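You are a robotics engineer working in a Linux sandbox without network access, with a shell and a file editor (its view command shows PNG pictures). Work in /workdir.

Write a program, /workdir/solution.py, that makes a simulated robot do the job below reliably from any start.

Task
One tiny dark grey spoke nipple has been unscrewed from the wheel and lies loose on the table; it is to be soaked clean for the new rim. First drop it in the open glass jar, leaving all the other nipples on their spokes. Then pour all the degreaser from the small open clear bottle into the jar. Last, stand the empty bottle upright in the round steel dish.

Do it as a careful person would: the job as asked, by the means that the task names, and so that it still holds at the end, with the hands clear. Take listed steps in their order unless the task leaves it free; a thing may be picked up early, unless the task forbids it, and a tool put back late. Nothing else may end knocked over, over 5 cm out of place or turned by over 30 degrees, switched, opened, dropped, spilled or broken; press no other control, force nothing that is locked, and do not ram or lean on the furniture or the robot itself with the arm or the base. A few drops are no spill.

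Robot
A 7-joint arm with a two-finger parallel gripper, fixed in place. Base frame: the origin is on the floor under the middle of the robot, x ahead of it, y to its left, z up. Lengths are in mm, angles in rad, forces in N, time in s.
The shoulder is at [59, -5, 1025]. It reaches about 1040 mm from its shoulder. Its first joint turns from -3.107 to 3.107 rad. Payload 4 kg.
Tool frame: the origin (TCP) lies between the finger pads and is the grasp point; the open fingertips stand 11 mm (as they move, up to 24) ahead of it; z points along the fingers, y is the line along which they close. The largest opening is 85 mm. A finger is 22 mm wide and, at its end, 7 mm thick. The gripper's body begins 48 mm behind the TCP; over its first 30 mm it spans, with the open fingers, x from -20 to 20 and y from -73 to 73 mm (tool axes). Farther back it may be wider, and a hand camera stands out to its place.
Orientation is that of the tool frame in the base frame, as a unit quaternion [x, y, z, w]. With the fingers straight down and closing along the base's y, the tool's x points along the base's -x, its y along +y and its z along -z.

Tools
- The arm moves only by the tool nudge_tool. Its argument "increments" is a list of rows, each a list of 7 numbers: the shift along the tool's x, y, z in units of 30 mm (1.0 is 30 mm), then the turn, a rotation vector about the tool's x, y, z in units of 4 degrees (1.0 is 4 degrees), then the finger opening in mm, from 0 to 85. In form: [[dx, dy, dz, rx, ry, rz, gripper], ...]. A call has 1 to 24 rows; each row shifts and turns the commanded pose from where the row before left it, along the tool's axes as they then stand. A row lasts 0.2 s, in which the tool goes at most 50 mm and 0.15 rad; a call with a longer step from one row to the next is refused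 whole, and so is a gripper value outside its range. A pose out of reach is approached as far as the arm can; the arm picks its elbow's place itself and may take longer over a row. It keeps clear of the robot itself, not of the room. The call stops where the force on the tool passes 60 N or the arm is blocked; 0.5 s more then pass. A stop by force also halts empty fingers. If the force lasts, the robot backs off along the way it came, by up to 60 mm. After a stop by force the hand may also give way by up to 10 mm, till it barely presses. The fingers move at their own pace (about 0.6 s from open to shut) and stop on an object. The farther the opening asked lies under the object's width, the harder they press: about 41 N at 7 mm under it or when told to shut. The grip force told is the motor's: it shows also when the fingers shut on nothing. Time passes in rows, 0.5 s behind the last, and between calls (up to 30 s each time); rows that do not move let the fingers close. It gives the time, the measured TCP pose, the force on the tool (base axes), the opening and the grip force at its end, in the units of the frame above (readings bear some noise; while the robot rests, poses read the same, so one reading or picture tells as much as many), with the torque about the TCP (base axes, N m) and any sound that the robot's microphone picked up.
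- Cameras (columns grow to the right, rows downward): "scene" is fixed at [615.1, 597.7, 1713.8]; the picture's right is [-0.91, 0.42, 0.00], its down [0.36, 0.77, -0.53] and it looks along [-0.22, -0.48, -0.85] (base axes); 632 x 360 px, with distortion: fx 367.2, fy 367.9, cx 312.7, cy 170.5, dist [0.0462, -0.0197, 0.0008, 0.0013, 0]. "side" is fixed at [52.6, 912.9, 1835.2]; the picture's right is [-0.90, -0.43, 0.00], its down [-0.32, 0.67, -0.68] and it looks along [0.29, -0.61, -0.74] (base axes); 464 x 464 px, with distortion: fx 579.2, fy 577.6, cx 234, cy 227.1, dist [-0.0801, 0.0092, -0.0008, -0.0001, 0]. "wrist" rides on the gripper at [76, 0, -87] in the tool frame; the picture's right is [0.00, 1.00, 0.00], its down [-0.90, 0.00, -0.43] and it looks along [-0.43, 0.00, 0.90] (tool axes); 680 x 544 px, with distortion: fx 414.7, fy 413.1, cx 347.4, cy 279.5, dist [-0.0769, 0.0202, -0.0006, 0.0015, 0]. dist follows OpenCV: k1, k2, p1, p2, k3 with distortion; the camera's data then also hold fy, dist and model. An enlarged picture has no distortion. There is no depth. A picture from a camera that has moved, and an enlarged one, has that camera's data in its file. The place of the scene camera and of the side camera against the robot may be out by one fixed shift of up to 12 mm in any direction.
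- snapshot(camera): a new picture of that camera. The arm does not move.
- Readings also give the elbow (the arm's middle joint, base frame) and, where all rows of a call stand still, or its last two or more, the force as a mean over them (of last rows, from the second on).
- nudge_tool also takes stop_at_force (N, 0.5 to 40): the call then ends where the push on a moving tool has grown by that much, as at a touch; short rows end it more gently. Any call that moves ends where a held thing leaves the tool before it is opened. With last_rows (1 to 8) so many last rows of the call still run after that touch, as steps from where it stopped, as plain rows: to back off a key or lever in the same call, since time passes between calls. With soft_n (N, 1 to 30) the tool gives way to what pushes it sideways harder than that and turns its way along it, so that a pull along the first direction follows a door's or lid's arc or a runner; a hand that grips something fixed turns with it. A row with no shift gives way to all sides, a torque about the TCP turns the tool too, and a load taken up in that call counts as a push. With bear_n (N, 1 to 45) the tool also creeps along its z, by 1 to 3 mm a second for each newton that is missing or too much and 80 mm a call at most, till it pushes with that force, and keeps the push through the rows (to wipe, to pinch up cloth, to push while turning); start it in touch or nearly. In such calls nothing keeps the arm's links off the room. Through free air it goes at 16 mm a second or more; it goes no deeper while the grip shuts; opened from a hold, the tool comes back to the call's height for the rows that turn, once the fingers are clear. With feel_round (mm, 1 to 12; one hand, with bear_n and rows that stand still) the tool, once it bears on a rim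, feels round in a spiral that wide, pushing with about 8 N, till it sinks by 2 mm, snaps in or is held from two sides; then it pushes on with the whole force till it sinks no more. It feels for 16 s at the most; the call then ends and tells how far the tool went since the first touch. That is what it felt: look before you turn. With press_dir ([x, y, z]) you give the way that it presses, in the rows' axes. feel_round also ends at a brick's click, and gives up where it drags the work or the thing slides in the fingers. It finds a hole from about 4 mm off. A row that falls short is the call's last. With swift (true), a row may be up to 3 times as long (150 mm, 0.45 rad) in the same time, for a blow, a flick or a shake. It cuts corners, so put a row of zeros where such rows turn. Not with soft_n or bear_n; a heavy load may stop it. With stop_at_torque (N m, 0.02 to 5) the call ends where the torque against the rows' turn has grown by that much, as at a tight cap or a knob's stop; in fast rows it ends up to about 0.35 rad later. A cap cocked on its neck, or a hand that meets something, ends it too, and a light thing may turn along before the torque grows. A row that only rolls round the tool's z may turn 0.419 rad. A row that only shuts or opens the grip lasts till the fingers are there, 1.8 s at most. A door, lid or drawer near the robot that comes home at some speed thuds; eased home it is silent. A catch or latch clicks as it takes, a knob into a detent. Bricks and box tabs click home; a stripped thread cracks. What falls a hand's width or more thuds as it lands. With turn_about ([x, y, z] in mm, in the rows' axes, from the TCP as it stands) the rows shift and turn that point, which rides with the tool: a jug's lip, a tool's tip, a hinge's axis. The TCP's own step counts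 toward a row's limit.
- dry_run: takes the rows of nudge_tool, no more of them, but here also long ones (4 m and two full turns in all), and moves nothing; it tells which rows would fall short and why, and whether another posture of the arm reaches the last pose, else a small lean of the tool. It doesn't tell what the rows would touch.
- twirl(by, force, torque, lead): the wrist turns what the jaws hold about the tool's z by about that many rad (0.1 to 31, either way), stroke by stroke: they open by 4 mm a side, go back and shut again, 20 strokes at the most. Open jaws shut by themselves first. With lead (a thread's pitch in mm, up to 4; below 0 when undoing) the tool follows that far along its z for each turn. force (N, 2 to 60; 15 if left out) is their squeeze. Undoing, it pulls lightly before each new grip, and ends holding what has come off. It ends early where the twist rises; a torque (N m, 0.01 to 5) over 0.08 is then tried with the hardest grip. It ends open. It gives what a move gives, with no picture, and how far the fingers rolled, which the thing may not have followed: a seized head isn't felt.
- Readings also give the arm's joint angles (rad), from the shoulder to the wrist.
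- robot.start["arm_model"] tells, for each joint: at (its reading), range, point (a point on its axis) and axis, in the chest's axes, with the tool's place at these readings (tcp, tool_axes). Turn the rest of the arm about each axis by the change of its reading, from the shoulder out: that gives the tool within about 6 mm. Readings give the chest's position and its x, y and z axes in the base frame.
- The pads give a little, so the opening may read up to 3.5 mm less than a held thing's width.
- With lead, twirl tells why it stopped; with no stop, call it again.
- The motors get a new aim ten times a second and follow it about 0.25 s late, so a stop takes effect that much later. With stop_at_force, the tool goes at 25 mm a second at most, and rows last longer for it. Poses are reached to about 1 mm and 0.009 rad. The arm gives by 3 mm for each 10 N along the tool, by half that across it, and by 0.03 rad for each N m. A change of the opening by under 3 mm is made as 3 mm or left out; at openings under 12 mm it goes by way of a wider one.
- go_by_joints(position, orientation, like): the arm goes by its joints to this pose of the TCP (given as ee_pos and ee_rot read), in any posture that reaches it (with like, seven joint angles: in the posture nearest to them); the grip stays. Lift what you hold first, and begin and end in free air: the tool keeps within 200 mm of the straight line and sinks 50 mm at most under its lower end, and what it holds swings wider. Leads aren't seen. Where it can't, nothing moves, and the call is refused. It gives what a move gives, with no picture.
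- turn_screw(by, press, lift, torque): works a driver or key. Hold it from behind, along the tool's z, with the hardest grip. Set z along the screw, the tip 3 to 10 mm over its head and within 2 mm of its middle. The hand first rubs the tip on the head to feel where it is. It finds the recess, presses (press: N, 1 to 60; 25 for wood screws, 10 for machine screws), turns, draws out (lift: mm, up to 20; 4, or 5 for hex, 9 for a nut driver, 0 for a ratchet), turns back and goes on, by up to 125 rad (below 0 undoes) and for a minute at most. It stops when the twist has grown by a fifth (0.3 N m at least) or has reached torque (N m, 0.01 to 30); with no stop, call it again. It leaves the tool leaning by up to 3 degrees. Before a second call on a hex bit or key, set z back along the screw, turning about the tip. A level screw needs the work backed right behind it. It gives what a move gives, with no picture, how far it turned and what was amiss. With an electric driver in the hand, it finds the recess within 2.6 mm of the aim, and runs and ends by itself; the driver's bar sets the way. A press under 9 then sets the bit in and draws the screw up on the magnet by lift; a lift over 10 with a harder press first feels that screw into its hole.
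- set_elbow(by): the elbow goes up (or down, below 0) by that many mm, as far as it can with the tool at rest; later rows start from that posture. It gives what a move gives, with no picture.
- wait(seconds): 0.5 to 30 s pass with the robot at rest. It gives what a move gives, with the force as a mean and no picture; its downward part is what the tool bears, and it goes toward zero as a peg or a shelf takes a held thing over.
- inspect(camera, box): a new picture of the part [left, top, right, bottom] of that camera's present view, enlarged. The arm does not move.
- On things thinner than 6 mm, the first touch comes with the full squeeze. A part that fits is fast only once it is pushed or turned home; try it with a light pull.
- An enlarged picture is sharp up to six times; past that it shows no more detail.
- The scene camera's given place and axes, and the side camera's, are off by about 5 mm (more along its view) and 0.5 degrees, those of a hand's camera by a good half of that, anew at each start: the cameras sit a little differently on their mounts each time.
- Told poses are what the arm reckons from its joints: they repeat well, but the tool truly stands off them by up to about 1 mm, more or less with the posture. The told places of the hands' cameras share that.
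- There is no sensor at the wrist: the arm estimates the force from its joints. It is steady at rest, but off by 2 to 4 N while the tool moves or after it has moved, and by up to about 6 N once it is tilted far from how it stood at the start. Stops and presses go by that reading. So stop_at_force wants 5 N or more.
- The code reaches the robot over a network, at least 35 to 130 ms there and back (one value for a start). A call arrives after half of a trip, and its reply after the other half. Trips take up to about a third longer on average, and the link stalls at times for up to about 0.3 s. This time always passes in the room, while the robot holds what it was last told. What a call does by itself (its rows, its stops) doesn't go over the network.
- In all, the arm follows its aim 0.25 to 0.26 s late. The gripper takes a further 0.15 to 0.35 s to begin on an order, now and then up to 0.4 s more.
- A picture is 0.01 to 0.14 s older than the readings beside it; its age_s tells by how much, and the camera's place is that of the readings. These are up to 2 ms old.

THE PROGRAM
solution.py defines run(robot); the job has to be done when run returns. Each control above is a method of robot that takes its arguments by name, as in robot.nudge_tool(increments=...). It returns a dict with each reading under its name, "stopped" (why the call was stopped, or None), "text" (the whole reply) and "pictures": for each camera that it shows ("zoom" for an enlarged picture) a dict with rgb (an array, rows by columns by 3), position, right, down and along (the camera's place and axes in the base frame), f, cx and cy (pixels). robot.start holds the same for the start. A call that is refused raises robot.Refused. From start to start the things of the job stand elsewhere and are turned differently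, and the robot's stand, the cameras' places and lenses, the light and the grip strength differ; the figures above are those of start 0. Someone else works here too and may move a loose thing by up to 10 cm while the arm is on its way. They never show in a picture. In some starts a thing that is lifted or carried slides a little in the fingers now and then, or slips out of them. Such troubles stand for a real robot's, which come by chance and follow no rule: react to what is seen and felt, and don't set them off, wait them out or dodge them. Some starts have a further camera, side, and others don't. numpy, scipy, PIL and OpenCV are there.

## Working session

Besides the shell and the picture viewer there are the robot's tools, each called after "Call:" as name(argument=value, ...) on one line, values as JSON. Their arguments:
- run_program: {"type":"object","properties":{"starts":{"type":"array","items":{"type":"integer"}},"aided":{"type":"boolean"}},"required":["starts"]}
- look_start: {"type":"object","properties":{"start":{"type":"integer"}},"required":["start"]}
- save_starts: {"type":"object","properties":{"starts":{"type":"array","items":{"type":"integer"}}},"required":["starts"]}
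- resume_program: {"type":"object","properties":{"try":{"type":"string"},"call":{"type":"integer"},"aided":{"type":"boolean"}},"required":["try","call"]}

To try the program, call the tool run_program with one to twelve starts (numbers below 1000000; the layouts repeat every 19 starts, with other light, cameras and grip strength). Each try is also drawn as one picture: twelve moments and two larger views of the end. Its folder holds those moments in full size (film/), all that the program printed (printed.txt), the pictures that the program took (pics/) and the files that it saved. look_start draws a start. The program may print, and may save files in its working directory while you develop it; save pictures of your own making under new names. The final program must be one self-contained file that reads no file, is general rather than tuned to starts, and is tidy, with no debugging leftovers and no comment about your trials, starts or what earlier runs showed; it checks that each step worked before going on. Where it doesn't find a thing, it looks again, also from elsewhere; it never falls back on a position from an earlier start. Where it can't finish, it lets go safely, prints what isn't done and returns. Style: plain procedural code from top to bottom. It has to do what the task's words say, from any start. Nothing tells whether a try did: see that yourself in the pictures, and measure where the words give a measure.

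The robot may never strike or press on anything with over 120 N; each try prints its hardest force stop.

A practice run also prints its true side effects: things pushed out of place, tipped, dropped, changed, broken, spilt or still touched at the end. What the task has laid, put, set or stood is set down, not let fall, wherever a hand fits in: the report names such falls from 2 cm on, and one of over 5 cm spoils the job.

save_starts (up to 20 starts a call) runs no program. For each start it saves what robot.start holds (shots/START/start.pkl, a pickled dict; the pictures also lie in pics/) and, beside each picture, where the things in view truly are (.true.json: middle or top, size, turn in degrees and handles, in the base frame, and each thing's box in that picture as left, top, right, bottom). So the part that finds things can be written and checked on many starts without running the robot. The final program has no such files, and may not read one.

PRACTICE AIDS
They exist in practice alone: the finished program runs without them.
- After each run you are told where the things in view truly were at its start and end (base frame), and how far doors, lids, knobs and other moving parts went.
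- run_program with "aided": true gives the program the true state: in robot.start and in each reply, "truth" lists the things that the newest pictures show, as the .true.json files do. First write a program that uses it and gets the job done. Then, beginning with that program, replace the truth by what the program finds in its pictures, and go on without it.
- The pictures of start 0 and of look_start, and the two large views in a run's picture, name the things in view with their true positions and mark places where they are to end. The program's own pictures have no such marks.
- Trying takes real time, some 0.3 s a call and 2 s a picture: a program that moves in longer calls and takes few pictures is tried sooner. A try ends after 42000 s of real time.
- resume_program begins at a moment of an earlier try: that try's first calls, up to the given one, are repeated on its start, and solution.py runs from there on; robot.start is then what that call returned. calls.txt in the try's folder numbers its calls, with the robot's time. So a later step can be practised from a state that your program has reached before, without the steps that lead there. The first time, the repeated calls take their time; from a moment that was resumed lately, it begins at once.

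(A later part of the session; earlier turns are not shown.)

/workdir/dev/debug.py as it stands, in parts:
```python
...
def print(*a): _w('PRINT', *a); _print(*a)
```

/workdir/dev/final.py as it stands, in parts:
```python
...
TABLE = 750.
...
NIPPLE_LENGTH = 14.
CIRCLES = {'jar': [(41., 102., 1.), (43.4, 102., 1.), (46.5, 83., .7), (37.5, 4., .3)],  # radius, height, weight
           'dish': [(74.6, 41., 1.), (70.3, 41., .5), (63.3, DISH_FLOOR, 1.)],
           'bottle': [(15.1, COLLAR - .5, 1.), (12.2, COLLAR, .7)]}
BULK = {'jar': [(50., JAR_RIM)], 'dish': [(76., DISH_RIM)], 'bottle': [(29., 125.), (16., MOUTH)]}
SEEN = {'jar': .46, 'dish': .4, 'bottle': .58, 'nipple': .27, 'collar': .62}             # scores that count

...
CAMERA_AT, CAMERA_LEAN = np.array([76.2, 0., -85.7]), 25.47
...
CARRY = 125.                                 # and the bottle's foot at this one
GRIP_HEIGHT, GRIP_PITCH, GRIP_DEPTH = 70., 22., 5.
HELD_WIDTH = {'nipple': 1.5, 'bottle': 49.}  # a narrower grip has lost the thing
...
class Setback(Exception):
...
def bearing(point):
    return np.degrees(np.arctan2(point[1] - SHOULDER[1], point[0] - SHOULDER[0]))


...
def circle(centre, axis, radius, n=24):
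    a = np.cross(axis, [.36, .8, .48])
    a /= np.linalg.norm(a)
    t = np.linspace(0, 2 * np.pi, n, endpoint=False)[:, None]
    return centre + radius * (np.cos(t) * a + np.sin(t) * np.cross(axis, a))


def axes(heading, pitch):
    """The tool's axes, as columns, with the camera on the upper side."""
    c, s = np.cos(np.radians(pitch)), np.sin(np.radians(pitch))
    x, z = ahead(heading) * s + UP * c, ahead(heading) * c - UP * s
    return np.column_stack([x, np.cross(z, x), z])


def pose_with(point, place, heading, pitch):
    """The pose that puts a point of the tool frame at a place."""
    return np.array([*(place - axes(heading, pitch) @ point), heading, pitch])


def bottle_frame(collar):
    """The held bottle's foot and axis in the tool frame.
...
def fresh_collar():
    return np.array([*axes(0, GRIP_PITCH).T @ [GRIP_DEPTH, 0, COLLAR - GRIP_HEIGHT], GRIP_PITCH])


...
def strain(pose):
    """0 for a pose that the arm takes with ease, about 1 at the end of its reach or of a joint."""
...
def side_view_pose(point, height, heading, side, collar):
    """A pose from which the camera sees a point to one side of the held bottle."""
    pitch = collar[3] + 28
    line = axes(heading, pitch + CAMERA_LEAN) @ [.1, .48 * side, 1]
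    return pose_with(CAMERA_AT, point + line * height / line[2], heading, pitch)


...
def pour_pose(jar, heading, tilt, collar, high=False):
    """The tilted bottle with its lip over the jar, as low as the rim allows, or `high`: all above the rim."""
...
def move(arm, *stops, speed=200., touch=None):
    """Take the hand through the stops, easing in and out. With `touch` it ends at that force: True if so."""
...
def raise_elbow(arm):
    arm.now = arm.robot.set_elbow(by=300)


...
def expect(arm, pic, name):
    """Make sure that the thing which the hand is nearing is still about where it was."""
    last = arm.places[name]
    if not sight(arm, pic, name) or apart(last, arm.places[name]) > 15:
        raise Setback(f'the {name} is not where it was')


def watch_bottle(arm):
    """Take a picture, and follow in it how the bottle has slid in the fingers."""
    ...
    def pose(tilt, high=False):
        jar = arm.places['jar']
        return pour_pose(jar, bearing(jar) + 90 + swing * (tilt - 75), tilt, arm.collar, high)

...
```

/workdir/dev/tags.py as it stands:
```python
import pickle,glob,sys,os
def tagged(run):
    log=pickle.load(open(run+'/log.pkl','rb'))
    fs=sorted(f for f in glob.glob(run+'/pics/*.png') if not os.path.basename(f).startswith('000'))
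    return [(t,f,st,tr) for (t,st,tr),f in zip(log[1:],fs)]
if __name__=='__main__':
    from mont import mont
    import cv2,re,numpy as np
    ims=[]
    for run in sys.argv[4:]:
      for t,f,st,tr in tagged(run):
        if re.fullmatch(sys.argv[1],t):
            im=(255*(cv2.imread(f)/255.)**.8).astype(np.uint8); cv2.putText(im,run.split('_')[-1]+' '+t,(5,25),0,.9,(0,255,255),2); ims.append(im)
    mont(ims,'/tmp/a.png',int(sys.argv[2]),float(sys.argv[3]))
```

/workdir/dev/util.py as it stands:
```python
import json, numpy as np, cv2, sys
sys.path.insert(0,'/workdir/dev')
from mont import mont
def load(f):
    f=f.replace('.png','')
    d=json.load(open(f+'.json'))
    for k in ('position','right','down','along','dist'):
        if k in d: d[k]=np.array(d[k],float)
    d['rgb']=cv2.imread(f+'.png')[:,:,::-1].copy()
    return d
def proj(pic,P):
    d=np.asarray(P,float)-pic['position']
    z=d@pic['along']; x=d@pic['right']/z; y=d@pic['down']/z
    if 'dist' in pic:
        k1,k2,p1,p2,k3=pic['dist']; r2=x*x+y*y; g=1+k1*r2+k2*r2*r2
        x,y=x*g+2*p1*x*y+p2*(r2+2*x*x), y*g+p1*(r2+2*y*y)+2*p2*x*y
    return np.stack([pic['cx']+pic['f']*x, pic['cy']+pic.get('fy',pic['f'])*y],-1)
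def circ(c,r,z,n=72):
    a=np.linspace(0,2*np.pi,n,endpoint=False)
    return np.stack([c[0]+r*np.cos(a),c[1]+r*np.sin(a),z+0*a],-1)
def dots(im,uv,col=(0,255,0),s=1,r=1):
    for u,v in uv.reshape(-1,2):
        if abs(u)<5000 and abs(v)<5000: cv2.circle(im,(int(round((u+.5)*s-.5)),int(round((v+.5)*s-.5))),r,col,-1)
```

```bash
cd /workdir && cat -n dev/final.py | sed -n 480,960p; cat dev/debug.py
```

```text
   480	
   481	def let_go(arm, opening):
   482	    arm.holding, arm.collar = None, None
   483	    grip(arm, opening)
   484	
   485	
   486	def check_grip(arm):
   487	    """If the fingers have closed further than the held thing allows, it is to be sought below them."""
   488	    name = arm.holding
   489	    if name and arm.now['width'] < HELD_WIDTH[name]:
   490	        arm.places[name] = np.array([*here(arm)[:2], TABLE])
   491	        let_go(arm, 85 if name == 'bottle' else 24)
   492	        raise Setback(f'the {name} is not in the fingers')
   493	
   494	
   495	def raise_elbow(arm):
   496	    arm.now = arm.robot.set_elbow(by=300)
   497	
   498	
   499	def withdraw(arm):
   500	    """Bring the hand up over everything, and a held bottle back from its tilt."""
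   501	    pose = here(arm)
   502	    if arm.holding == 'bottle':
   503	        tilt = pose[4] - arm.collar[3]
   504	        if tilt > 35:
   505	            below = pose[:3] - pour_pose(np.zeros(3), pose[3], tilt, arm.collar)[:3]
   506	            move(arm, *[pour_pose(below, pose[3], t, arm.collar) for t in np.arange(tilt, 45, -5)],
   507	                 pour_pose(np.r_[below[:2], TABLE], pose[3], 45, arm.collar, high=True), speed=120)
   508	        elif foot_place(arm)[2] < TABLE + CARRY - 10:
   509	            move(arm, pose + [0, 0, TABLE + CARRY - foot_place(arm)[2], 0, 0], speed=100)
   510	    elif pose[2] < TABLE + HOVER - 10:
   511	        pose[:3] -= axes(pose[3], pose[4])[:, 2] * 75
   512	        move(arm, pose, speed=90)
   513	        pose[2] = max(pose[2], TABLE + HOVER)
   514	        move(arm, pose)
   515	
   516	
   517	def best_heading(arm, target, opening, way, headings, preferred):
   518	    """The heading at which the hand, on its `way(heading)`, stays clear of other things and at ease."""
   519	    hand = hand_points(opening)
   520	
   521	    def gap(heading):
   522	        return min(40, *(clearance(pose, hand, arm.places, target) for pose in way(heading)))
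   523	
   524	    best = max(headings, key=lambda h: min(gap(h), 3 * gap(h) - 24) - 40 * max(map(strain, way(h)))
   525	               - .1 * abs(h - preferred))
   526	    if gap(best) < 2:
   527	        raise Setback(f'there is no room for the hand at the {target}')
   528	    return best
   529	
   530	
   531	# ---------------------------------------------------------------- looking
   532	
   533	def look(arm):
   534	    reply = arm.robot.snapshot(camera='wrist')
   535	    return prepare(reply['pictures']['wrist'], arm.shift, arm.now['width'], arm.collar)
   536	
   537	
   538	def enlarge(arm, pic, point, size):
   539	    """An enlarged picture of what lies round a point in the present view, `size` mm high."""
   540	    rows, cols = pic['rgb'].shape[:2]
   541	    half = np.array([1.25, 1]) * np.clip(size / 2 * pic['f'] / np.linalg.norm(point - pic['position']), 46, 200)
   542	    middle = np.clip(project(pic, point), half, [cols, rows] - half)
   543	    reply = arm.robot.inspect(camera='wrist', box=[int(v) for v in (*(middle - half), *(middle + half))])
   544	    return prepare(reply['pictures']['zoom'], arm.shift, arm.now['width'], arm.collar)
   545	
   546	
   547	def calibrate(arm):
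   548	    """Learn from the open fingers where the camera truly sits."""
   549	    score, shift = camera_shift(look(arm))
   550	    if score > .5:
   551	        arm.shift, arm.calibrated = shift, True
   552	
   553	
   554	def survey(arm):
   555	    """Look over the whole table, each time from other places, for the things and for nipple-like specks."""
   556	    pitch, turn = ((79, 0), (88, 10), (68, -8))[arm.surveys % 3]
   557	    arm.surveys += 1
   558	    poses = [np.array([*(SHOULDER + ahead(heading + turn) * reach)[:2], TABLE + 335, heading + turn, pitch])
   559	             for heading, reach in ((-32, 560), (-10, 530), (12, 530), (34, 560), (52, 600))]
   560	    if bearing(here(arm)) > 20:
   561	        poses.reverse()
   562	    first = poses[0]
   563	    arm.now = arm.robot.go_by_joints(position=first[:3].tolist(),
   564	                                     orientation=Rotation.from_matrix(axes(first[3], first[4])).as_quat().tolist(),
   565	                                     like=[float(np.radians(first[3])), .2, 0, 1.7, 0, .9, 0])
   566	    arm.heading = first[3]
   567	    raise_elbow(arm)
   568	    pics = []
   569	    for pose in poses:
   570	        move(arm, pose)
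   571	        if not arm.calibrated and arm.opening == 85:
   572	            calibrate(arm)
   573	        pics.append(look(arm))
   574	    for name in CIRCLES:
   575	        score, place = find_round(pics, name, WORK_AREA, 1.25, 1.5)
   576	        if score > .3:
   577	            arm.places[name] = place
   578	    arm.specks = find_specks(pics, WORK_AREA, arm.places)
   579	
   580	
   581	def in_dish(arm, place):
   582	    return 'dish' in arm.places and apart(place, arm.places['dish']) < 45
   583	
   584	
   585	def sight(arm, pic, name):
   586	    """Bring the place of the jar, dish or bottle up to date from a picture; False if it doesn't show."""
   587	    last = arm.places[name]
   588	    floors = (DISH_FLOOR, 0.) if name == 'bottle' and in_dish(arm, last) else (0.,)
   589	    score, place = max((find_round([pic], name, around(last, 125), 1., .5, floor) for floor in floors),
   590	                       key=lambda result: result[0])
   591	    if score < SEEN[name] * (.85 if apart(place, last) < 10 else 1):
   592	        return False
   593	    arm.places[name] = place
   594	    return True
   595	
   596	
   597	def view_poses(arm, name):
   598	    """Poses to look at a thing from, the best first."""
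   599	    place = arm.places[name]
   600	    top = place + UP * CIRCLES[name][0][1]
   601	    if arm.holding != 'bottle':
   602	        distance = max(230, TABLE + 330 - top[2])
   603	        return [view_pose(top, distance + more, bearing(place) + turn) for more, turn in ((0, 0), (70, 45), (70, -45))]
   604	    poses = []
   605	    for height, turn in ((300, 60), (370, 85)):
   606	        heading = min(bearing(place) + turn, 110)
   607	        poses += sorted((side_view_pose(top, height, heading, side, arm.collar) for side in (1, -1)), key=strain)
   608	    return [pose for pose in poses if strain(pose) < 1]
   609	
   610	
   611	def locate(arm, name):
   612	    """Look at the jar, dish or bottle, from elsewhere if need be, and note what else shows. Gives the picture."""
   613	    if name not in arm.places:
   614	        survey(arm)
   615	    for pose in view_poses(arm, name) if name in arm.places else []:
   616	        move(arm, pose, speed=150 if arm.holding else 200)
   617	        pic = watch_bottle(arm) if arm.holding == 'bottle' else look(arm)
   618	        if sight(arm, pic, name):
   619	            sight_others(arm, pic, name)
   620	            return pic
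   621	    if arm.holding != 'bottle':
   622	        arm.places.pop(name, None)
   623	    raise Setback(f'the {name} was not found')
   624	
   625	
   626	def sight_others(arm, pic, name):
   627	    for other in CIRCLES.keys() & arm.places.keys() - {name, arm.holding}:
   628	        sight(arm, pic, other)
   629	
   630	
   631	def expect(arm, pic, name):
   632	    """Make sure that the thing which the hand is nearing is still about where it was."""
   633	    last = arm.places[name]
   634	    if not sight(arm, pic, name) or apart(last, arm.places[name]) > 15:
   635	        raise Setback(f'the {name} is not where it was')
   636	
   637	
   638	def watch_bottle(arm):
   639	    """Take a picture, and follow in it how the bottle has slid in the fingers."""
   640	    pic = look(arm)
   641	    score, collar = fit_collar(pic, arm.collar, 24)
   642	    if score > SEEN['collar'] and abs(collar[3] - arm.collar[3]) < 20:
   643	        arm.collar = collar
   644	        pic['free'] = unhidden(pic, arm.now['width'], collar)
   645	    return pic
   646	
   647	
   648	def foot_place(arm):
   649	    p, R = tool(arm)
   650	    return p + R @ bottle_frame(arm.collar)[0]
   651	
   652	
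   653	def sight_nipple(arm, pic, near):
   654	    """Look closely for the loose nipple near a place, and note where and how it lies; False if it isn't there."""
   655	    score, place, lying = find_nipple(enlarge(arm, pic, near + UP * 7, 44), near, 14)
   656	    if score > SEEN['nipple']:
   657	        arm.places['nipple'], arm.lying = place, lying
   658	    return score > SEEN['nipple']
   659	
   660	
   661	def visit_specks(arm):
   662	    """Look closely at one speck after the other; True at the one that is the loose nipple."""
   663	    while arm.specks:
   664	        speck = arm.specks.pop(0)
   665	        pose = view_pose(speck, 330, bearing(speck))
   666	        if strain(pose) < 1:
   667	            move(arm, pose)
   668	            pic = look(arm)
   669	            sight_others(arm, pic, 'nipple')
   670	            if sight_nipple(arm, pic, speck):
   671	                return True
   672	    return False
   673	
   674	
   675	def locate_nipple(arm):
   676	    """Seek the loose nipple round where it last was, then all over the table; False if it is nowhere."""
   677	    if 'nipple' in arm.places:
   678	        last, pics = arm.places.pop('nipple'), []
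   679	        for turn in (-30, 30):
   680	            move(arm, view_pose(last, 350, bearing(last) + turn))
   681	            pics.append(look(arm))
   682	            sight_others(arm, pics[-1], 'nipple')
   683	        arm.specks = find_specks(pics, around(last, 150), arm.places)[:2]
   684	    if visit_specks(arm):
   685	        return True
   686	    survey(arm)
   687	    return visit_specks(arm)
   688	
   689	
   690	def nipple_in_jar(arm):
   691	    """Look down into the jar, from up to three sides, for the nipple on its floor."""
   692	    locate(arm, 'jar')
   693	    jar = arm.places['jar']
   694	    for pose in view_poses(arm, 'jar'):
   695	        move(arm, pose)
   696	        score, place, _ = find_nipple(enlarge(arm, look(arm), jar + UP * JAR_FLOOR, 110), jar, 44, JAR_FLOOR)
   697	        if score > SEEN['nipple'] and apart(place, jar) < 47:
   698	            return True
   699	    return False
   700	
   701	
   702	# ---------------------------------------------------------------- the job
   703	
   704	def find_things(arm):
   705	    for name in ('dish', 'jar', 'bottle'):
   706	        if name not in arm.places:
   707	            locate(arm, name)
   708	
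   709	
   710	def take_nipple(arm):
   711	    """Pinch the nipple from above, across its length if it lies."""
   712	    place, lying = arm.places['nipple'], arm.lying
   713	    lowest = FINGERTIP + (4 if lying is None else 1)
   714	    headings = [h for h in bearing(place) + np.arange(-140, 141, 5)
   715	                if lying is None or abs((h - lying + 90) % 180 - 90) < 12]
   716	    heading = best_heading(arm, 'nipple', 24, lambda h: [top_pose(place, h, lowest)], headings, bearing(place))
   717	    arm.opening = 24
   718	    move(arm, top_pose(place, heading, HOVER))
   719	    raise_elbow(arm)
   720	    offset = np.zeros(3)
   721	    for height in (HOVER, 60, lowest, lowest, lowest, lowest):
   722	        goal = top_pose(here(arm)[:3] + offset, heading, height)
   723	        if height == 60:
   724	            move(arm, goal, speed=120)
   725	        elif height == lowest and move(arm, goal, speed=25, touch=8):
   726	            raise Setback('the fingers met something beside the nipple')
   727	        pic = look(arm)
   728	        if not sight_nipple(arm, pic, arm.places['nipple']) or (arm.lying is None) != (lying is None):
   729	            raise Setback('the nipple is not as it was')
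   730	        offset = arm.places['nipple'] - pic['tool'][0]
   731	        along, across, _ = offset @ axes(heading, 90)
   732	        if height == lowest and abs(along) < 3 and abs(across) < .9:
   733	            break
   734	    grip(arm, 0)
   735	    arm.holding, arm.lifted = 'nipple', True
   736	    move(arm, top_pose(here(arm), heading, 50), speed=60)
   737	    move(arm, top_pose(here(arm), heading, HOVER), speed=150)
   738	
   739	
   740	def put_nipple_in_jar(arm):
   741	    if not arm.holding:
   742	        if arm.lifted and nipple_in_jar(arm):
   743	            return
   744	        if not locate_nipple(arm):
   745	            if arm.dropped:
   746	                print("The nipple does not show in the jar, but it was let go in its mouth and is not on the table.")
   747	                return
   748	            raise Setback('the loose nipple was not found')
   749	        take_nipple(arm)
   750	    locate(arm, 'jar')
   751	    jar = arm.places['jar']
   752	    heading = best_heading(arm, 'jar', 20, lambda h: [top_pose(jar, h, JAR_RIM)],
   753	                           bearing(jar) + np.arange(-90, 91, 10), bearing(jar))
   754	    move(arm, top_pose(jar, heading, HOVER), top_pose(jar, heading, JAR_RIM + 42), speed=120)
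   755	    expect(arm, look(arm), 'jar')
   756	    jar = arm.places['jar']
   757	    move(arm, top_pose(jar, heading, JAR_RIM + 35), top_pose(jar, heading, JAR_RIM), speed=80)
   758	    let_go(arm, 20)
   759	    arm.dropped = True
   760	    withdraw(arm)
   761	    if not nipple_in_jar(arm):
   762	        raise Setback('the nipple does not show in the jar')
   763	
   764	
   765	def side_heading(arm, place, preferred):
   766	    """The heading from which the hand takes a bottle standing at a place, or sets it there."""
   767	    def way(heading):
   768	        return [side_pose(place, heading, back, up) for back, up in ((0, 0), (35, 14), (70, 28), (70, 150))]
   769	
   770	    headings = [h for h in bearing(place) + np.arange(-90, 131, 5) if h <= 110 and abs(h - bearing(place)) >= 20]
   771	    return best_heading(arm, 'bottle', 85, way, headings, preferred)
   772	
   773	
   774	def take_bottle(arm):
   775	    """Take the bottle round its body, from the side, and lift it."""
   776	    arm.opening = 85
   777	    locate(arm, 'bottle')
   778	    heading = side_heading(arm, arm.places['bottle'], bearing(arm.places['bottle']) + 70)
   779	    raise_elbow(arm)
   780	    for up in (150, 28):
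   781	        move(arm, side_pose(arm.places['bottle'], heading, 70, up))
   782	        if up > 100:
   783	            raise_elbow(arm)
   784	        expect(arm, look(arm), 'bottle')
   785	    arm.home = arm.places['bottle']
   786	    move(arm, side_pose(arm.home, heading, 60, 24), side_pose(arm.home, heading), speed=80)
   787	    score, collar = fit_collar(look(arm), fresh_collar(), 8)
   788	    if score < SEEN['collar'] or np.linalg.norm((collar - fresh_collar())[:3]) > 8:
   789	        raise Setback('the bottle is not between the fingers')
   790	    grip(arm, 45)
   791	    arm.holding, arm.collar = 'bottle', collar
   792	    for up, speed in ((15, 40), (CARRY, 100)):
   793	        move(arm, side_pose(arm.home, heading, 0, up), speed=speed)
   794	        watch_bottle(arm)
   795	        renew_poor_grip(arm)
   796	
   797	
   798	def renew_poor_grip(arm):
   799	    """A bottle that has slid far in the fingers is stood back at its place, to be taken anew."""
   800	    slide = arm.collar - fresh_collar()
   801	    if np.linalg.norm(slide[:3]) > 20 or abs(slide[3]) > 14:
   802	        set_down(arm, arm.home)
   803	        raise Setback('the bottle slid in the fingers')
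   804	
   805	
   806	def set_down(arm, place):
   807	    """Stand the held bottle on the table or the dish's floor, let go and draw back."""
   808	    def over(up):
   809	        return pose_with(bottle_frame(arm.collar)[0], place + UP * up, heading, max(arm.collar[3], 5))
   810	
   811	    heading = here(arm)[3]
   812	    if apart(foot_place(arm), place) > 40:
   813	        heading = side_heading(arm, place, bearing(place) + 50)
   814	        move(arm, over(CARRY), speed=150)
   815	        raise_elbow(arm)
   816	        watch_bottle(arm)
   817	    move(arm, over(min(45, foot_place(arm)[2] - place[2] + 5)), speed=100)
   818	    watch_bottle(arm)
   819	    move(arm, over(min(38, foot_place(arm)[2] - place[2])), over(-8), speed=14, touch=7)
   820	    watch_bottle(arm)
   821	    foot = foot_place(arm)
   822	    if abs(foot[2] - place[2]) > 5 or abs(here(arm)[4] - arm.collar[3]) > 7:
   823	        raise Setback('the bottle did not come to stand as it should')
   824	    arm.places['bottle'] = np.array([foot[0], foot[1], place[2]])
   825	    let_go(arm, 85)
   826	    withdraw(arm)
   827	
   828	
   829	def pour_degreaser(arm):
   830	    """Tip the bottle forward over the jar, slowly and watching the rim, until it has run empty."""
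   831	    def pose(tilt, high=False):
   832	        jar = arm.places['jar']
   833	        return pour_pose(jar, bearing(jar) + 90 + swing * (tilt - 75), tilt, arm.collar, high)
   834	
   835	    if not arm.holding:
   836	        locate(arm, 'dish')
   837	        locate(arm, 'jar')
   838	        take_bottle(arm)
   839	    locate(arm, 'jar')
   840	    renew_poor_grip(arm)
   841	    ease = {}
   842	    for swing in (0, .2, .4, .6):
   843	        ease[swing] = max(strain(pose(tilt)) for tilt in (45, 70, 90, 110, 135)) + .3 * swing
   844	    swing = min(ease, key=ease.get)
   845	    move(arm, pose(45, high=True), speed=100)
   846	    raise_elbow(arm)
   847	    expect(arm, watch_bottle(arm), 'jar')
   848	    move(arm, pose(45, high=True), pose(45), speed=80)
   849	    pic = watch_bottle(arm)
   850	    expect(arm, pic, 'jar')
   851	    if arm.full_tint is None:
   852	        arm.full_tint = bottle_tint(pic, arm.collar)
   853	    for tilt in range(60, 136, 15):
   854	        move(arm, pose(tilt - 10), pose(tilt - 5), pose(tilt), speed=28)
   855	        if tilt < 120:
   856	            pic = watch_bottle(arm)
   857	            if find_round([pic], 'jar', around(arm.places['jar'], 6), 1., .15)[0] < .42:
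   858	                raise Setback('the jar is not under the lip')
   859	    arm.now = arm.robot.wait(seconds=4)
   860	    move(arm, *[pose(tilt) for tilt in range(130, 44, -5)], speed=150)
   861	    emptied = bottle_tint(watch_bottle(arm), arm.collar) < arm.full_tint - .012
   862	    arm.pours += 1
   863	    if not emptied and arm.pours < 2:
   864	        raise Setback('the bottle does not look emptier')
   865	    if not emptied:
   866	        print('The bottle was upended over the jar twice, but its tint does not confirm that it is empty.')
   867	
   868	
   869	def stand_bottle_in_dish(arm):
   870	    if not arm.holding:
   871	        locate(arm, 'bottle')
   872	        if in_dish(arm, arm.places['bottle']):
   873	            return
   874	        take_bottle(arm)
   875	    locate(arm, 'dish')
   876	    set_down(arm, arm.places['dish'] + UP * DISH_FLOOR)
   877	    locate(arm, 'bottle')
   878	    if not in_dish(arm, arm.places['bottle']):
   879	        raise Setback('the bottle does not stand in the dish')
   880	
   881	
   882	def give_up(arm):
   883	    """Put back what the hand holds, and bring the hand clear."""
   884	    withdraw(arm)
   885	    if arm.holding == 'bottle':
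   886	        set_down(arm, arm.home)
   887	    elif arm.holding == 'nipple':
   888	        place, heading = arm.places['nipple'], bearing(arm.places['nipple'])
   889	        move(arm, top_pose(place, heading, HOVER), top_pose(place, heading, 60), speed=120)
   890	        move(arm, top_pose(place, heading, FINGERTIP + 4), speed=20, touch=7)
   891	        let_go(arm, 24)
   892	        withdraw(arm)
   893	
   894	
   895	def persist(arm, step, attempts):
   896	    """Try a step until it works, each time from free air; False if it never does."""
   897	    for _ in range(attempts):
   898	        try:
   899	            withdraw(arm)
   900	            step(arm)
   901	            return True
   902	        except (Setback, arm.robot.Refused) as trouble:
   903	            print(f"{step.__name__.replace('_', ' ')}: {trouble}")
   904	    return False
   905	
   906	
   907	def run(robot):
   908	    arm = SimpleNamespace(robot=robot, now=robot.start, heading=0., opening=85, holding=None, collar=None,
   909	                          shift=np.zeros(3), calibrated=False, surveys=0, places={}, specks=[],
   910	                          lying=None, lifted=False, dropped=False, home=None, full_tint=None, pours=0)
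   911	    steps = [(survey, 'look over the table'),
   912	             (find_things, 'find the jar, the bottle and the dish'),
   913	             (put_nipple_in_jar, 'drop the loose nipple in the jar'),
   914	             (pour_degreaser, 'pour the degreaser into the jar'),
   915	             (stand_bottle_in_dish, 'stand the bottle in the dish')]
   916	    for number, (step, _) in enumerate(steps):
   917	        if not persist(arm, step, ATTEMPTS):
   918	            persist(arm, give_up, 2)
   919	            print('Not done:', '; '.join(words for _, words in steps[number:]))
   920	            return
   921	    print('Done: the nipple soaks in the jar and the empty bottle stands in the dish.')

# ================= dev only
import pickle as _pk, functools as _ft
def _w(*a):
    with open('dbg.txt', 'a') as f: f.write(' '.join(str(x) for x in a) + '\n')
def _r(x):
    if isinstance(x, (tuple, list)): return '(' + ','.join(_r(v) for v in x) + ')'
    if isinstance(x, np.ndarray): return '[' + ','.join('%g' % round(float(v), 1) for v in x) + ']'
    if isinstance(x, (float, np.floating)): return '%.3g' % x
    return str(x)
_LOG = []
def _wrap(name, after):
    f = globals()[name]
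    @_ft.wraps(f)
    def g(*a, **k):
        try: r = f(*a, **k)
        except Setback as e:
            if name == 'move': after(a, k, 'SETBACK %s' % e)
            raise
        after(a, k, r); return r
    globals()[name] = g
def _mv(a, k, r):
    n = a[0].now; _w('mv', _r(np.array(a[-1])), 'e%.1f' % np.linalg.norm(here(a[0])[:3] - a[-1][:3]), 't%.0f' % n['time_s'], 'q', _r(np.array(n['joint angles'])), 'w', n['width'], r if r else '', _r(np.array(n['ft_force'])) if k.get('touch') else '')
def _pic(kind):
    def f(a, k, r):
        _LOG.append(dict(kind=kind, shift=a[0].shift, width=a[0].now['width'], collar=a[0].collar, places=dict(a[0].places))); _w(' pic', len(_LOG), kind); _pk.dump(_LOG, open('log2.pkl', 'wb'))
    return f
_wrap('move', _mv); _wrap('look', _pic('look')); _wrap('enlarge', _pic('zoom'))
_wrap('grip', lambda a, k, r: _w('grip', a[1], a[0].now['width']))
_wrap('find_round', lambda a, k, r: _w('  round', a[1], _r(r)))
for _n in ('find_nipple', 'fit_collar', 'camera_shift', 'find_specks', 'bottle_tint', 'best_heading'):
    _wrap(_n, lambda a, k, r, n=_n: _w('  ' + n, _r(r)))
_print = print
def print(*a): _w('PRINT', *a); _print(*a)
```

```bash
cd /workdir && cp dev/final.py dev/final_v1.py && python3 - <<'EOF'
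s = open('dev/final.py').read()
def rep(a, b, n=1):
    global s
    assert s.count(a) == n, (a, s.count(a))
    s = s.replace(a, b)
rep("""CIRCLES = {'jar': [(41., 102., 1.), (43.4, 102., 1.), (46.5, 83., .7), (37.5, 4., .3)],  # radius, height, weight
""", """CIRCLES = {'jar': [(41., 102., 1.), (43.5, 102., 1.), (44., 89., .6),                    # radius, height, weight
                   (46.5, 85., .6), (49.5, 71., .8), (49., 1., .4)],
""")
rep("SEEN = {'jar': .46,", "SEEN = {'jar': .45,")
rep("GRIP_HEIGHT, GRIP_PITCH, GRIP_DEPTH = 70., 22., 5.", "GRIP_HEIGHT, GRIP_PITCH, GRIP_DEPTH = 78., 22., 5.")
rep("np.linalg.norm(slide[:3]) > 20 or", "np.linalg.norm(slide[:3]) > 16 or")
rep("""    move(arm, pose(45, high=True), speed=100)
    raise_elbow(arm)
    expect(arm, watch_bottle(arm), 'jar')
""", """    aside = pose(45, high=True)
    aside[:3] -= 80 * axes(aside[3], 0)[:, 1]
    move(arm, aside, speed=100)
    raise_elbow(arm)
    expect(arm, watch_bottle(arm), 'jar')
""")
rep("""        poses += sorted((side_view_pose(top, height, heading, side, arm.collar) for side in (1, -1)), key=strain)
""", """        poses += [side_view_pose(top, height, heading, side, arm.collar) for side in (1, -1)]
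""")
open('dev/final.py','w').write(s)
EOF
cat > /tmp/t1.py <<'EOF'
import sys, json, glob, numpy as np
sys.path.insert(0,'/workdir/dev')
import final as F
from types import SimpleNamespace
for st in range(19):
    tj = {}
    for f in glob.glob(f'/workdir/shots/{st}/pics/*.true.json'):
        d = json.load(open(f))
        if st==0 and not tj: print(str(d)[:1500])
        tj[f]=d
    break
EOF
python3 /tmp/t1.py; cat dev/data.py | head -40
```

```text
{'time_s': 0.0, 'things': [{'name': 'glass jar', 'centre': [580.0, 149.0, 801.0], 'size': [100.0, 100.0, 103.0], 'yaw': 30.0, 'tilt': 0, 'foot_top_z': [750.0, 853.0], 'box': [500, 290, 606, 392]}, {'name': 'bottle of degreaser', 'centre': [516.0, -186.0, 829.0], 'size': [58.0, 58.0, 158.0], 'yaw': -73.0, 'tilt': 0, 'foot_top_z': [750.0, 908.0], 'box': [257, 259, 316, 356]}, {'name': 'nipple dish', 'top': [519.0, 421.0, 764.0], 'size': [94.0, 94.0], 'yaw': 142.0}]}
import sys,glob,time; sys.path.insert(0,'/workdir/dev')
from tags import tagged
from util import load,dots,mont
import p1
from p1 import *
np.set_printoptions(suppress=True,precision=2,linewidth=170)
RUNS=sorted(glob.glob('/workdir/runs/00[678]_*'))
def truth(run):
    import pickle
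    T={}
    for t,st,tr in pickle.load(open(run+'/log.pkl','rb')):
        if t=='nip_held':break
        for n,v in tr.items():
            c=np.array(v.get('centre',v.get('top')))
            if n=='nipple' and c[2]!=757: continue
            T.setdefault(n,np.array([c[0],c[1],750.]))
    return T
HELD=(lean_axis(22)*-80+np.array([np.sin(np.radians(22)),0,np.cos(np.radians(22))])*5,lean_axis(22))
SH={}
def pics(run,pat,shift=None):
    import re
    if shift is None:
        if run not in SH: SH[run]=camera_shift(pics(run,'survey',np.zeros(3)))[1]
        shift=SH[run]
    out=[]
    for t,f,st,tr in tagged(run):
        if re.fullmatch(pat,t):
            p=prepare(load(f),shift,st['width'],HELD if 50<st['width']<60 else None); p['width']=st['width']; p['tag']=t; p['tr']=tr; p['st']=st
            out.append(p)
    return out
```

```bash
cd /workdir && python3 - <<'EOF'
s = open('dev/final.py').read()
def rep(a, b, n=1):
    global s
    assert s.count(a) == n, (a, s.count(a))
    s = s.replace(a, b)
rep("""    for height, turn in ((300, 60), (370, 85)):""", """    for height, turn in ((400, 60), (460, 85)):""")
rep("""    return pose_with(CAMERA_AT, point + line * height / line[2], heading, pitch)""",
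    """    return pose_with(CAMERA_AT, point + line * (TABLE + height - point[2]) / line[2], heading, pitch)""")
rep('''    """A pose from which the camera sees a point to one side of the held bottle."""''',
    '''    """A pose from which the camera, at a height over the table, sees a point to one side of the held bottle."""''')
open('dev/final.py','w').write(s)
EOF
cat > dev/layouts.py <<'EOF'
import json, glob, numpy as np
def layout(st):
    T={}
    for f in sorted(glob.glob(f'/workdir/shots/{st}/pics/*.true.json')):
        for t in json.load(open(f))['things']:
            c=t.get('centre',t.get('top'))
            n=t['name']
            k='jar' if 'jar' in n else 'bottle' if 'bottle' in n else 'dish' if 'dish' in n else n
            T.setdefault(k,np.array([c[0],c[1],750.]))
    return T
EOF
cat > /tmp/t1.py <<'EOF'
import sys, json, glob, numpy as np
sys.path.insert(0,'/workdir/dev')
import final as F
from layouts import layout
from types import SimpleNamespace
np.set_printoptions(suppress=True,precision=2,linewidth=170)
for st in range(19):
    T=layout(st)
    arm=SimpleNamespace(places=T,holding='bottle',collar=F.fresh_collar())
    out=[]
    for name in ('jar','dish'):
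        place=T[name]; top=place+F.UP*F.CIRCLES[name][0][1]
        ss=[]
        for height, turn in ((400, 60), (460, 85)):
            heading = min(F.bearing(place) + turn, 110)
            ss += [F.strain(F.side_view_pose(top, height, heading, side, arm.collar)) for side in (1, -1)]
        out.append(np.array(ss))
    jar=T['jar']
    def pose(tilt,swing,high=False): return F.pour_pose(jar, F.bearing(jar) + 90 + swing * (tilt - 75), tilt, arm.collar, high)
    ease={sw:max(F.strain(pose(t,sw)) for t in (45,70,90,110,135))+.3*sw for sw in (0,.2,.4,.6)}
    sw=min(ease,key=ease.get)
    a=pose(45,sw,True); a[:3]-=80*F.axes(a[3],0)[:,1]
    print(st,{k:tuple(int(x) for x in v[:2]) for k,v in T.items() if k in('jar','dish','bottle')},*out,sw,'%.2f'%ease[sw],'%.2f'%F.strain(a))
EOF
python3 /tmp/t1.py
```

```text
0 {'jar': (580, 149), 'bottle': (516, -186), 'dish': (519, 421)} [0.7  0.47 0.44 2.04] [0.51 1.37 0.53 2.23] 0.2 0.06 0.00
1 {'jar': (484, 206), 'bottle': (625, -29), 'dish': (484, 446)} [0.97 0.   0.45 1.47] [0.54 1.31 0.71 1.98] 0 0.00 0.01
2 {'jar': (527, 162), 'bottle': (468, -217), 'dish': (521, 518)} [0.88 0.13 0.45 1.68] [0.21 1.92 0.45 2.47] 0 0.00 0.00
3 {'jar': (552, -98), 'bottle': (643, -285), 'dish': (466, 510)} [0.85 0.18 0.45 1.74] [0.43 1.51 0.73 1.98] 0 0.00 0.00
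4 {'jar': (477, -3), 'bottle': (422, -238), 'dish': (422, 265)} [1.16 0.   0.55 1.44] [1.16 0.11 0.87 1.28] 0 0.00 0.23
5 {'jar': (508, 105), 'bottle': (632, -160), 'dish': (480, 424)} [1.01 0.   0.48 1.42] [0.61 1.17 0.74 1.9 ] 0 0.00 0.05
6 {'jar': (582, 168), 'bottle': (432, -225), 'dish': (522, 640)} [0.67 0.52 0.44 2.1 ] [0.   2.46 0.18 2.89] 0.2 0.06 0.00
7 {'jar': (537, 134), 'bottle': (561, -8), 'dish': (427, 535)} [0.88 0.14 0.45 1.69] [0.55 1.27 0.88 1.74] 0 0.00 0.00
8 {'jar': (492, -23), 'bottle': (449, -266), 'dish': (527, 555)} [1.1  0.   0.51 1.45] [0.08 2.17 0.36 2.63] 0 0.00 0.17
9 {'jar': (690, 67), 'bottle': (579, -98), 'dish': (623, 290)} [0.31 1.17 0.5  2.79] [0.46 1.45 0.44 3.02] 0.2 0.46 0.00
10 {'jar': (502, 81), 'bottle': (509, -102), 'dish': (549, 455)} [1.05 0.   0.49 1.42] [0.32 1.72 0.37 2.56] 0 0.00 0.10
11 {'jar': (697, -62), 'bottle': (574, -160), 'dish': (568, 487)} [0.29 1.22 0.5  2.84] [0.17 2.   0.24 2.79] 0.2 0.52 0.00
12 {'jar': (506, 51), 'bottle': (611, 2), 'dish': (584, 447)} [1.05 0.   0.49 1.42] [0.23 1.88 0.19 2.85] 0 0.00 0.10
13 {'jar': (696, -6), 'bottle': (562, 49), 'dish': (528, 446)} [0.3  1.19 0.5  2.81] [0.41 1.55 0.48 2.36] 0.2 0.49 0.00
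14 {'jar': (517, 151), 'bottle': (613, -19), 'dish': (557, 551)} [0.93 0.04 0.46 1.58] [0.   2.31 0.22 2.87] 0 0.00 0.00
15 {'jar': (476, 72), 'bottle': (489, -69), 'dish': (481, 381)} [1.14 0.   0.53 1.47] [0.73 0.95 0.73 1.84] 0 0.00 0.21
16 {'jar': (680, -41), 'bottle': (551, -255), 'dish': (609, 459)} [0.37 1.07 0.48 2.69] [0.12 2.1  0.05 3.09] 0.2 0.36 0.00
17 {'jar': (622, 76), 'bottle': (612, -307), 'dish': (552, 493)} [0.59 0.66 0.44 2.25] [0.2  1.94 0.32 2.67] 0.2 0.06 0.00
18 {'jar': (494, 98), 'bottle': (681, 109), 'dish': (481, 556)} [1.06 0.   0.49 1.42] [0.27 1.79 0.57 2.25] 0 0.00 0.12
```

```bash
cd /workdir && python3 - <<'EOF'
s = open('dev/final.py').read()
def rep(a, b, n=1):
    global s
    assert s.count(a) == n, (a, s.count(a))
    s = s.replace(a, b)
rep("""        poses += [side_view_pose(top, height, heading, side, arm.collar) for side in (1, -1)]
""", """        poses += sorted((side_view_pose(top, height, heading, side, arm.collar) for side in (1, -1)), key=strain)
""")
open('dev/final.py','w').write(s)
import sys; sys.path.insert(0,'dev')
import final as F, numpy as np
c=F.fresh_collar()
p=F.side_view_pose(np.array([500,400,791.]),400,90,1,c)
foot,axis=F.bottle_frame(c)
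print(p, (p[:3]+F.circle(foot,axis,29)@F.axes(p[3],p[4]).T)[:,2].min()-750)
EOF
cat dev/final.py dev/debug.py > solution.py
```

```text
[ 317.25004329  264.33917807 1035.36957537   90.           50.        ] 200.61067388417666
```

Call:
run_program(starts=[7,9,4])

```text
start 7: the program ran to its end; ended at 160 s after 96 calls; force stops 0; side effects: none; picture: runs/011_start7/film.png
truly, at the start (base frame, mm): spoke nipple middle [433.0, 283.0, 757.0], turned -57.0 degrees; glass jar middle [537.0, 134.0, 801.0], turned -9.0 degrees; bottle of degreaser middle [561.0, -8.0, 829.0], turned 113.0 degrees; nipple dish top [427.0, 535.0, 764.0], turned 172.0 degrees; steel parts dish middle [427.0, 535.0, 771.0], turned 172.0 degrees
truly, at the end (base frame, mm): spoke nipple middle [537.0, 133.0, 761.0], turned -83.0 degrees; glass jar middle [537.0, 134.0, 801.0], turned -9.0 degrees; bottle of degreaser middle [427.0, 531.0, 843.0], turned 150.0 degrees; nipple dish top [427.0, 535.0, 764.0], turned 172.0 degrees; steel parts dish middle [427.0, 535.0, 771.0], turned 172.0 degrees; spoke nipple middle [711.0, 359.0, 863.0], turned 43.0 degrees; spoke nipple middle [721.0, 392.0, 853.0], turned 23.0 degrees; spoke nipple middle [712.0, 290.0, 875.0], turned 37.0 degrees; spoke nipple middle [724.0, 256.0, 878.0], turned 32.0 degrees; spoke 2 anticlockwise of the valve hole middle [777.0, 333.0, 862.0], turned to -0.0 degrees (shut 0.0, open 25.0); spoke 4 anticlockwise of the valve hole middle [778.0, 318.0, 867.0], turned to -0.0 degrees (shut 0.0, open 25.0)
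truly, parts that move: spoke 2 anticlockwise of the valve hole turns from 0 (shut) to 25 (open) degrees: -0 at the start, -0 to -0 on the way, -0 at the end; spoke 4 anticlockwise of the valve hole turns from 0 (shut) to 25 (open) degrees: -0 at the start, -0 to -0 on the way, -0 at the end; spoke 3 anticlockwise of the valve hole turns from 0 (shut) to 25 (open) degrees: -0 at the start, -0 to -0 on the way, -0 at the end; spoke 5 anticlockwise of the valve hole turns from 0 (shut) to 25 (open) degrees: 0 at the start, 0 to 0 on the way, 0 at the end; spoke 6 anticlockwise of the valve hole turns from 0 (shut) to 25 (open) degrees: -0 at the start, -0 to -0 on the way, -0 at the end; spoke 8 anticlockwise of the valve hole turns from 0 (shut) to 25 (open) degrees: 0 at the start, 0 to 0 on the way, 0 at the end; spoke 1 anticlockwise of the valve hole turns from 0 (shut) to 25 (open) degrees: -0 at the start, -0 to -0 on the way, -0 at the end; spoke 7 anticlockwise of the valve hole turns from 0 (shut) to 25 (open) degrees: 0 at the start, 0 to 0 on the way, 0 at the end
Done: the nipple soaks in the jar and the empty bottle stands in the dish.

start 9: the program ran to its end; ended at 161 s after 96 calls; force stops 0; side effects: none; picture: runs/011_start9/film.png
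truly, at the start (base frame, mm): spoke nipple middle [561.0, 185.0, 757.0], turned 43.0 degrees; glass jar middle [690.0, 67.0, 801.0], turned -31.0 degrees; bottle of degreaser middle [579.0, -98.0, 829.0], turned -151.0 degrees; nipple dish top [623.0, 290.0, 764.0], turned -93.0 degrees
truly, at the end (base frame, mm): spoke nipple middle [708.0, 39.0, 757.0], turned -108.0 degrees; glass jar middle [690.0, 67.0, 801.0], turned -31.0 degrees; bottle of degreaser middle [622.0, 287.0, 843.0], turned -138.0 degrees; nipple dish top [623.0, 290.0, 764.0], turned -93.0 degrees; steel parts dish middle [623.0, 290.0, 771.0], turned -93.0 degrees; spoke 8 anticlockwise of the valve hole middle [918.0, 350.0, 868.0], turned to 0.0 degrees (shut 0.0, open 25.0); spoke 9 anticlockwise of the valve hole middle [928.0, 335.0, 836.0], turned to 0.0 degrees (shut 0.0, open 25.0)
truly, parts that move: spoke 8 anticlockwise of the valve hole turns from 0 (shut) to 25 (open) degrees: 0 at the start, 0 to 0 on the way, 0 at the end; spoke 9 anticlockwise of the valve hole turns from 0 (shut) to 25 (open) degrees: 0 at the start, 0 to 0 on the way, 0 at the end; spoke 3 anticlockwise of the valve hole turns from 0 (shut) to 25 (open) degrees: -0 at the start, -0 to -0 on the way, -0 at the end; spoke 4 anticlockwise of the valve hole turns from 0 (shut) to 25 (open) degrees: -0 at the start, -0 to -0 on the way, -0 at the end; spoke 6 anticlockwise of the valve hole turns from 0 (shut) to 25 (open) degrees: -0 at the start, -0 to -0 on the way, -0 at the end; spoke 2 anticlockwise of the valve hole turns from 0 (shut) to 25 (open) degrees: -0 at the start, -0 to -0 on the way, -0 at the end; spoke 7 anticlockwise of the valve hole turns from 0 (shut) to 25 (open) degrees: 0 at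 the start, 0 to 0 on the way, 0 at the end; spoke 1 anticlockwise of the valve hole turns from 0 (shut) to 25 (open) degrees: -0 at the start, -0 to -0 on the way, -0 at the end
Done: the nipple soaks in the jar and the empty bottle stands in the dish.

start 4: the program ran to its end; ended at 162 s after 96 calls; force stops 0; side effects: none; picture: runs/011_start4/film.png
truly, at the start (base frame, mm): spoke nipple middle [558.0, 174.0, 757.0], turned -11.0 degrees; glass jar middle [477.0, -3.0, 801.0], turned -84.0 degrees; bottle of degreaser middle [422.0, -238.0, 829.0], turned -63.0 degrees; nipple dish top [422.0, 265.0, 764.0], turned -61.0 degrees
truly, at the end (base frame, mm): spoke nipple middle [475.0, -3.0, 761.0], turned -35.0 degrees; glass jar middle [477.0, -3.0, 801.0], turned -84.0 degrees; bottle of degreaser middle [422.0, 257.0, 843.0], turned -5.0 degrees; nipple dish top [422.0, 265.0, 764.0], turned -61.0 degrees; steel parts dish middle [422.0, 265.0, 771.0], turned -61.0 degrees; spoke 4 anticlockwise of the valve hole middle [778.0, 317.0, 867.0], turned to -0.0 degrees (shut 0.0, open 25.0); spoke 2 anticlockwise of the valve hole middle [777.0, 333.0, 862.0], turned to -0.0 degrees (shut 0.0, open 25.0); spoke 5 anticlockwise of the valve hole middle [774.0, 292.0, 842.0], turned to 0.0 degrees (shut 0.0, open 25.0); spoke 6 anticlockwise of the valve hole middle [805.0, 259.0, 867.0], turned to -0.0 degrees (shut 0.0, open 25.0); spoke 8 anticlockwise of the valve hole middle [818.0, 249.0, 868.0], turned to 0.0 degrees (shut 0.0, open 25.0); spoke 7 anticlockwise of the valve hole middle [814.0, 242.0, 842.0], turned to 0.0 degrees (shut 0.0, open 25.0); spoke 27 anticlockwise of the valve hole middle [793.0, 382.0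, 822.0], turned to -0.0 degrees (shut 0.0, open 25.0); spoke 28 anticlockwise of the valve hole middle [803.0, 389.0, 846.0], turned to -0.0 degrees (shut 0.0, open 25.0); spoke 9 anticlockwise of the valve hole middle [828.0, 234.0, 836.0], turned to 0.0 degrees (shut 0.0, open 25.0)
truly, parts that move: spoke 6 anticlockwise of the valve hole turns from 0 (shut) to 25 (open) degrees: -0 at the start, -0 to -0 on the way, -0 at the end; spoke 8 anticlockwise of the valve hole turns from 0 (shut) to 25 (open) degrees: 0 at the start, 0 to 0 on the way, 0 at the end; spoke 4 anticlockwise of the valve hole turns from 0 (shut) to 25 (open) degrees: -0 at the start, -0 to -0 on the way, -0 at the end; spoke 5 anticlockwise of the valve hole turns from 0 (shut) to 25 (open) degrees: 0 at the start, 0 to 0 on the way, 0 at the end; spoke 7 anticlockwise of the valve hole turns from 0 (shut) to 25 (open) degrees: 0 at the start, 0 to 0 on the way, 0 at the end; spoke 2 anticlockwise of the valve hole turns from 0 (shut) to 25 (open) degrees: -0 at the start, -0 to -0 on the way, -0 at the end; spoke 9 anticlockwise of the valve hole turns from 0 (shut) to 25 (open) degrees: 0 at the start, 0 to 0 on the way, 0 at the end; spoke 10 anticlockwise of the valve hole turns from 0 (shut) to 25 (open) degrees: 0 at the start, 0 to 0 on the way, 0 at the end
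Done: the nipple soaks in the jar and the empty bottle stands in the dish.
```

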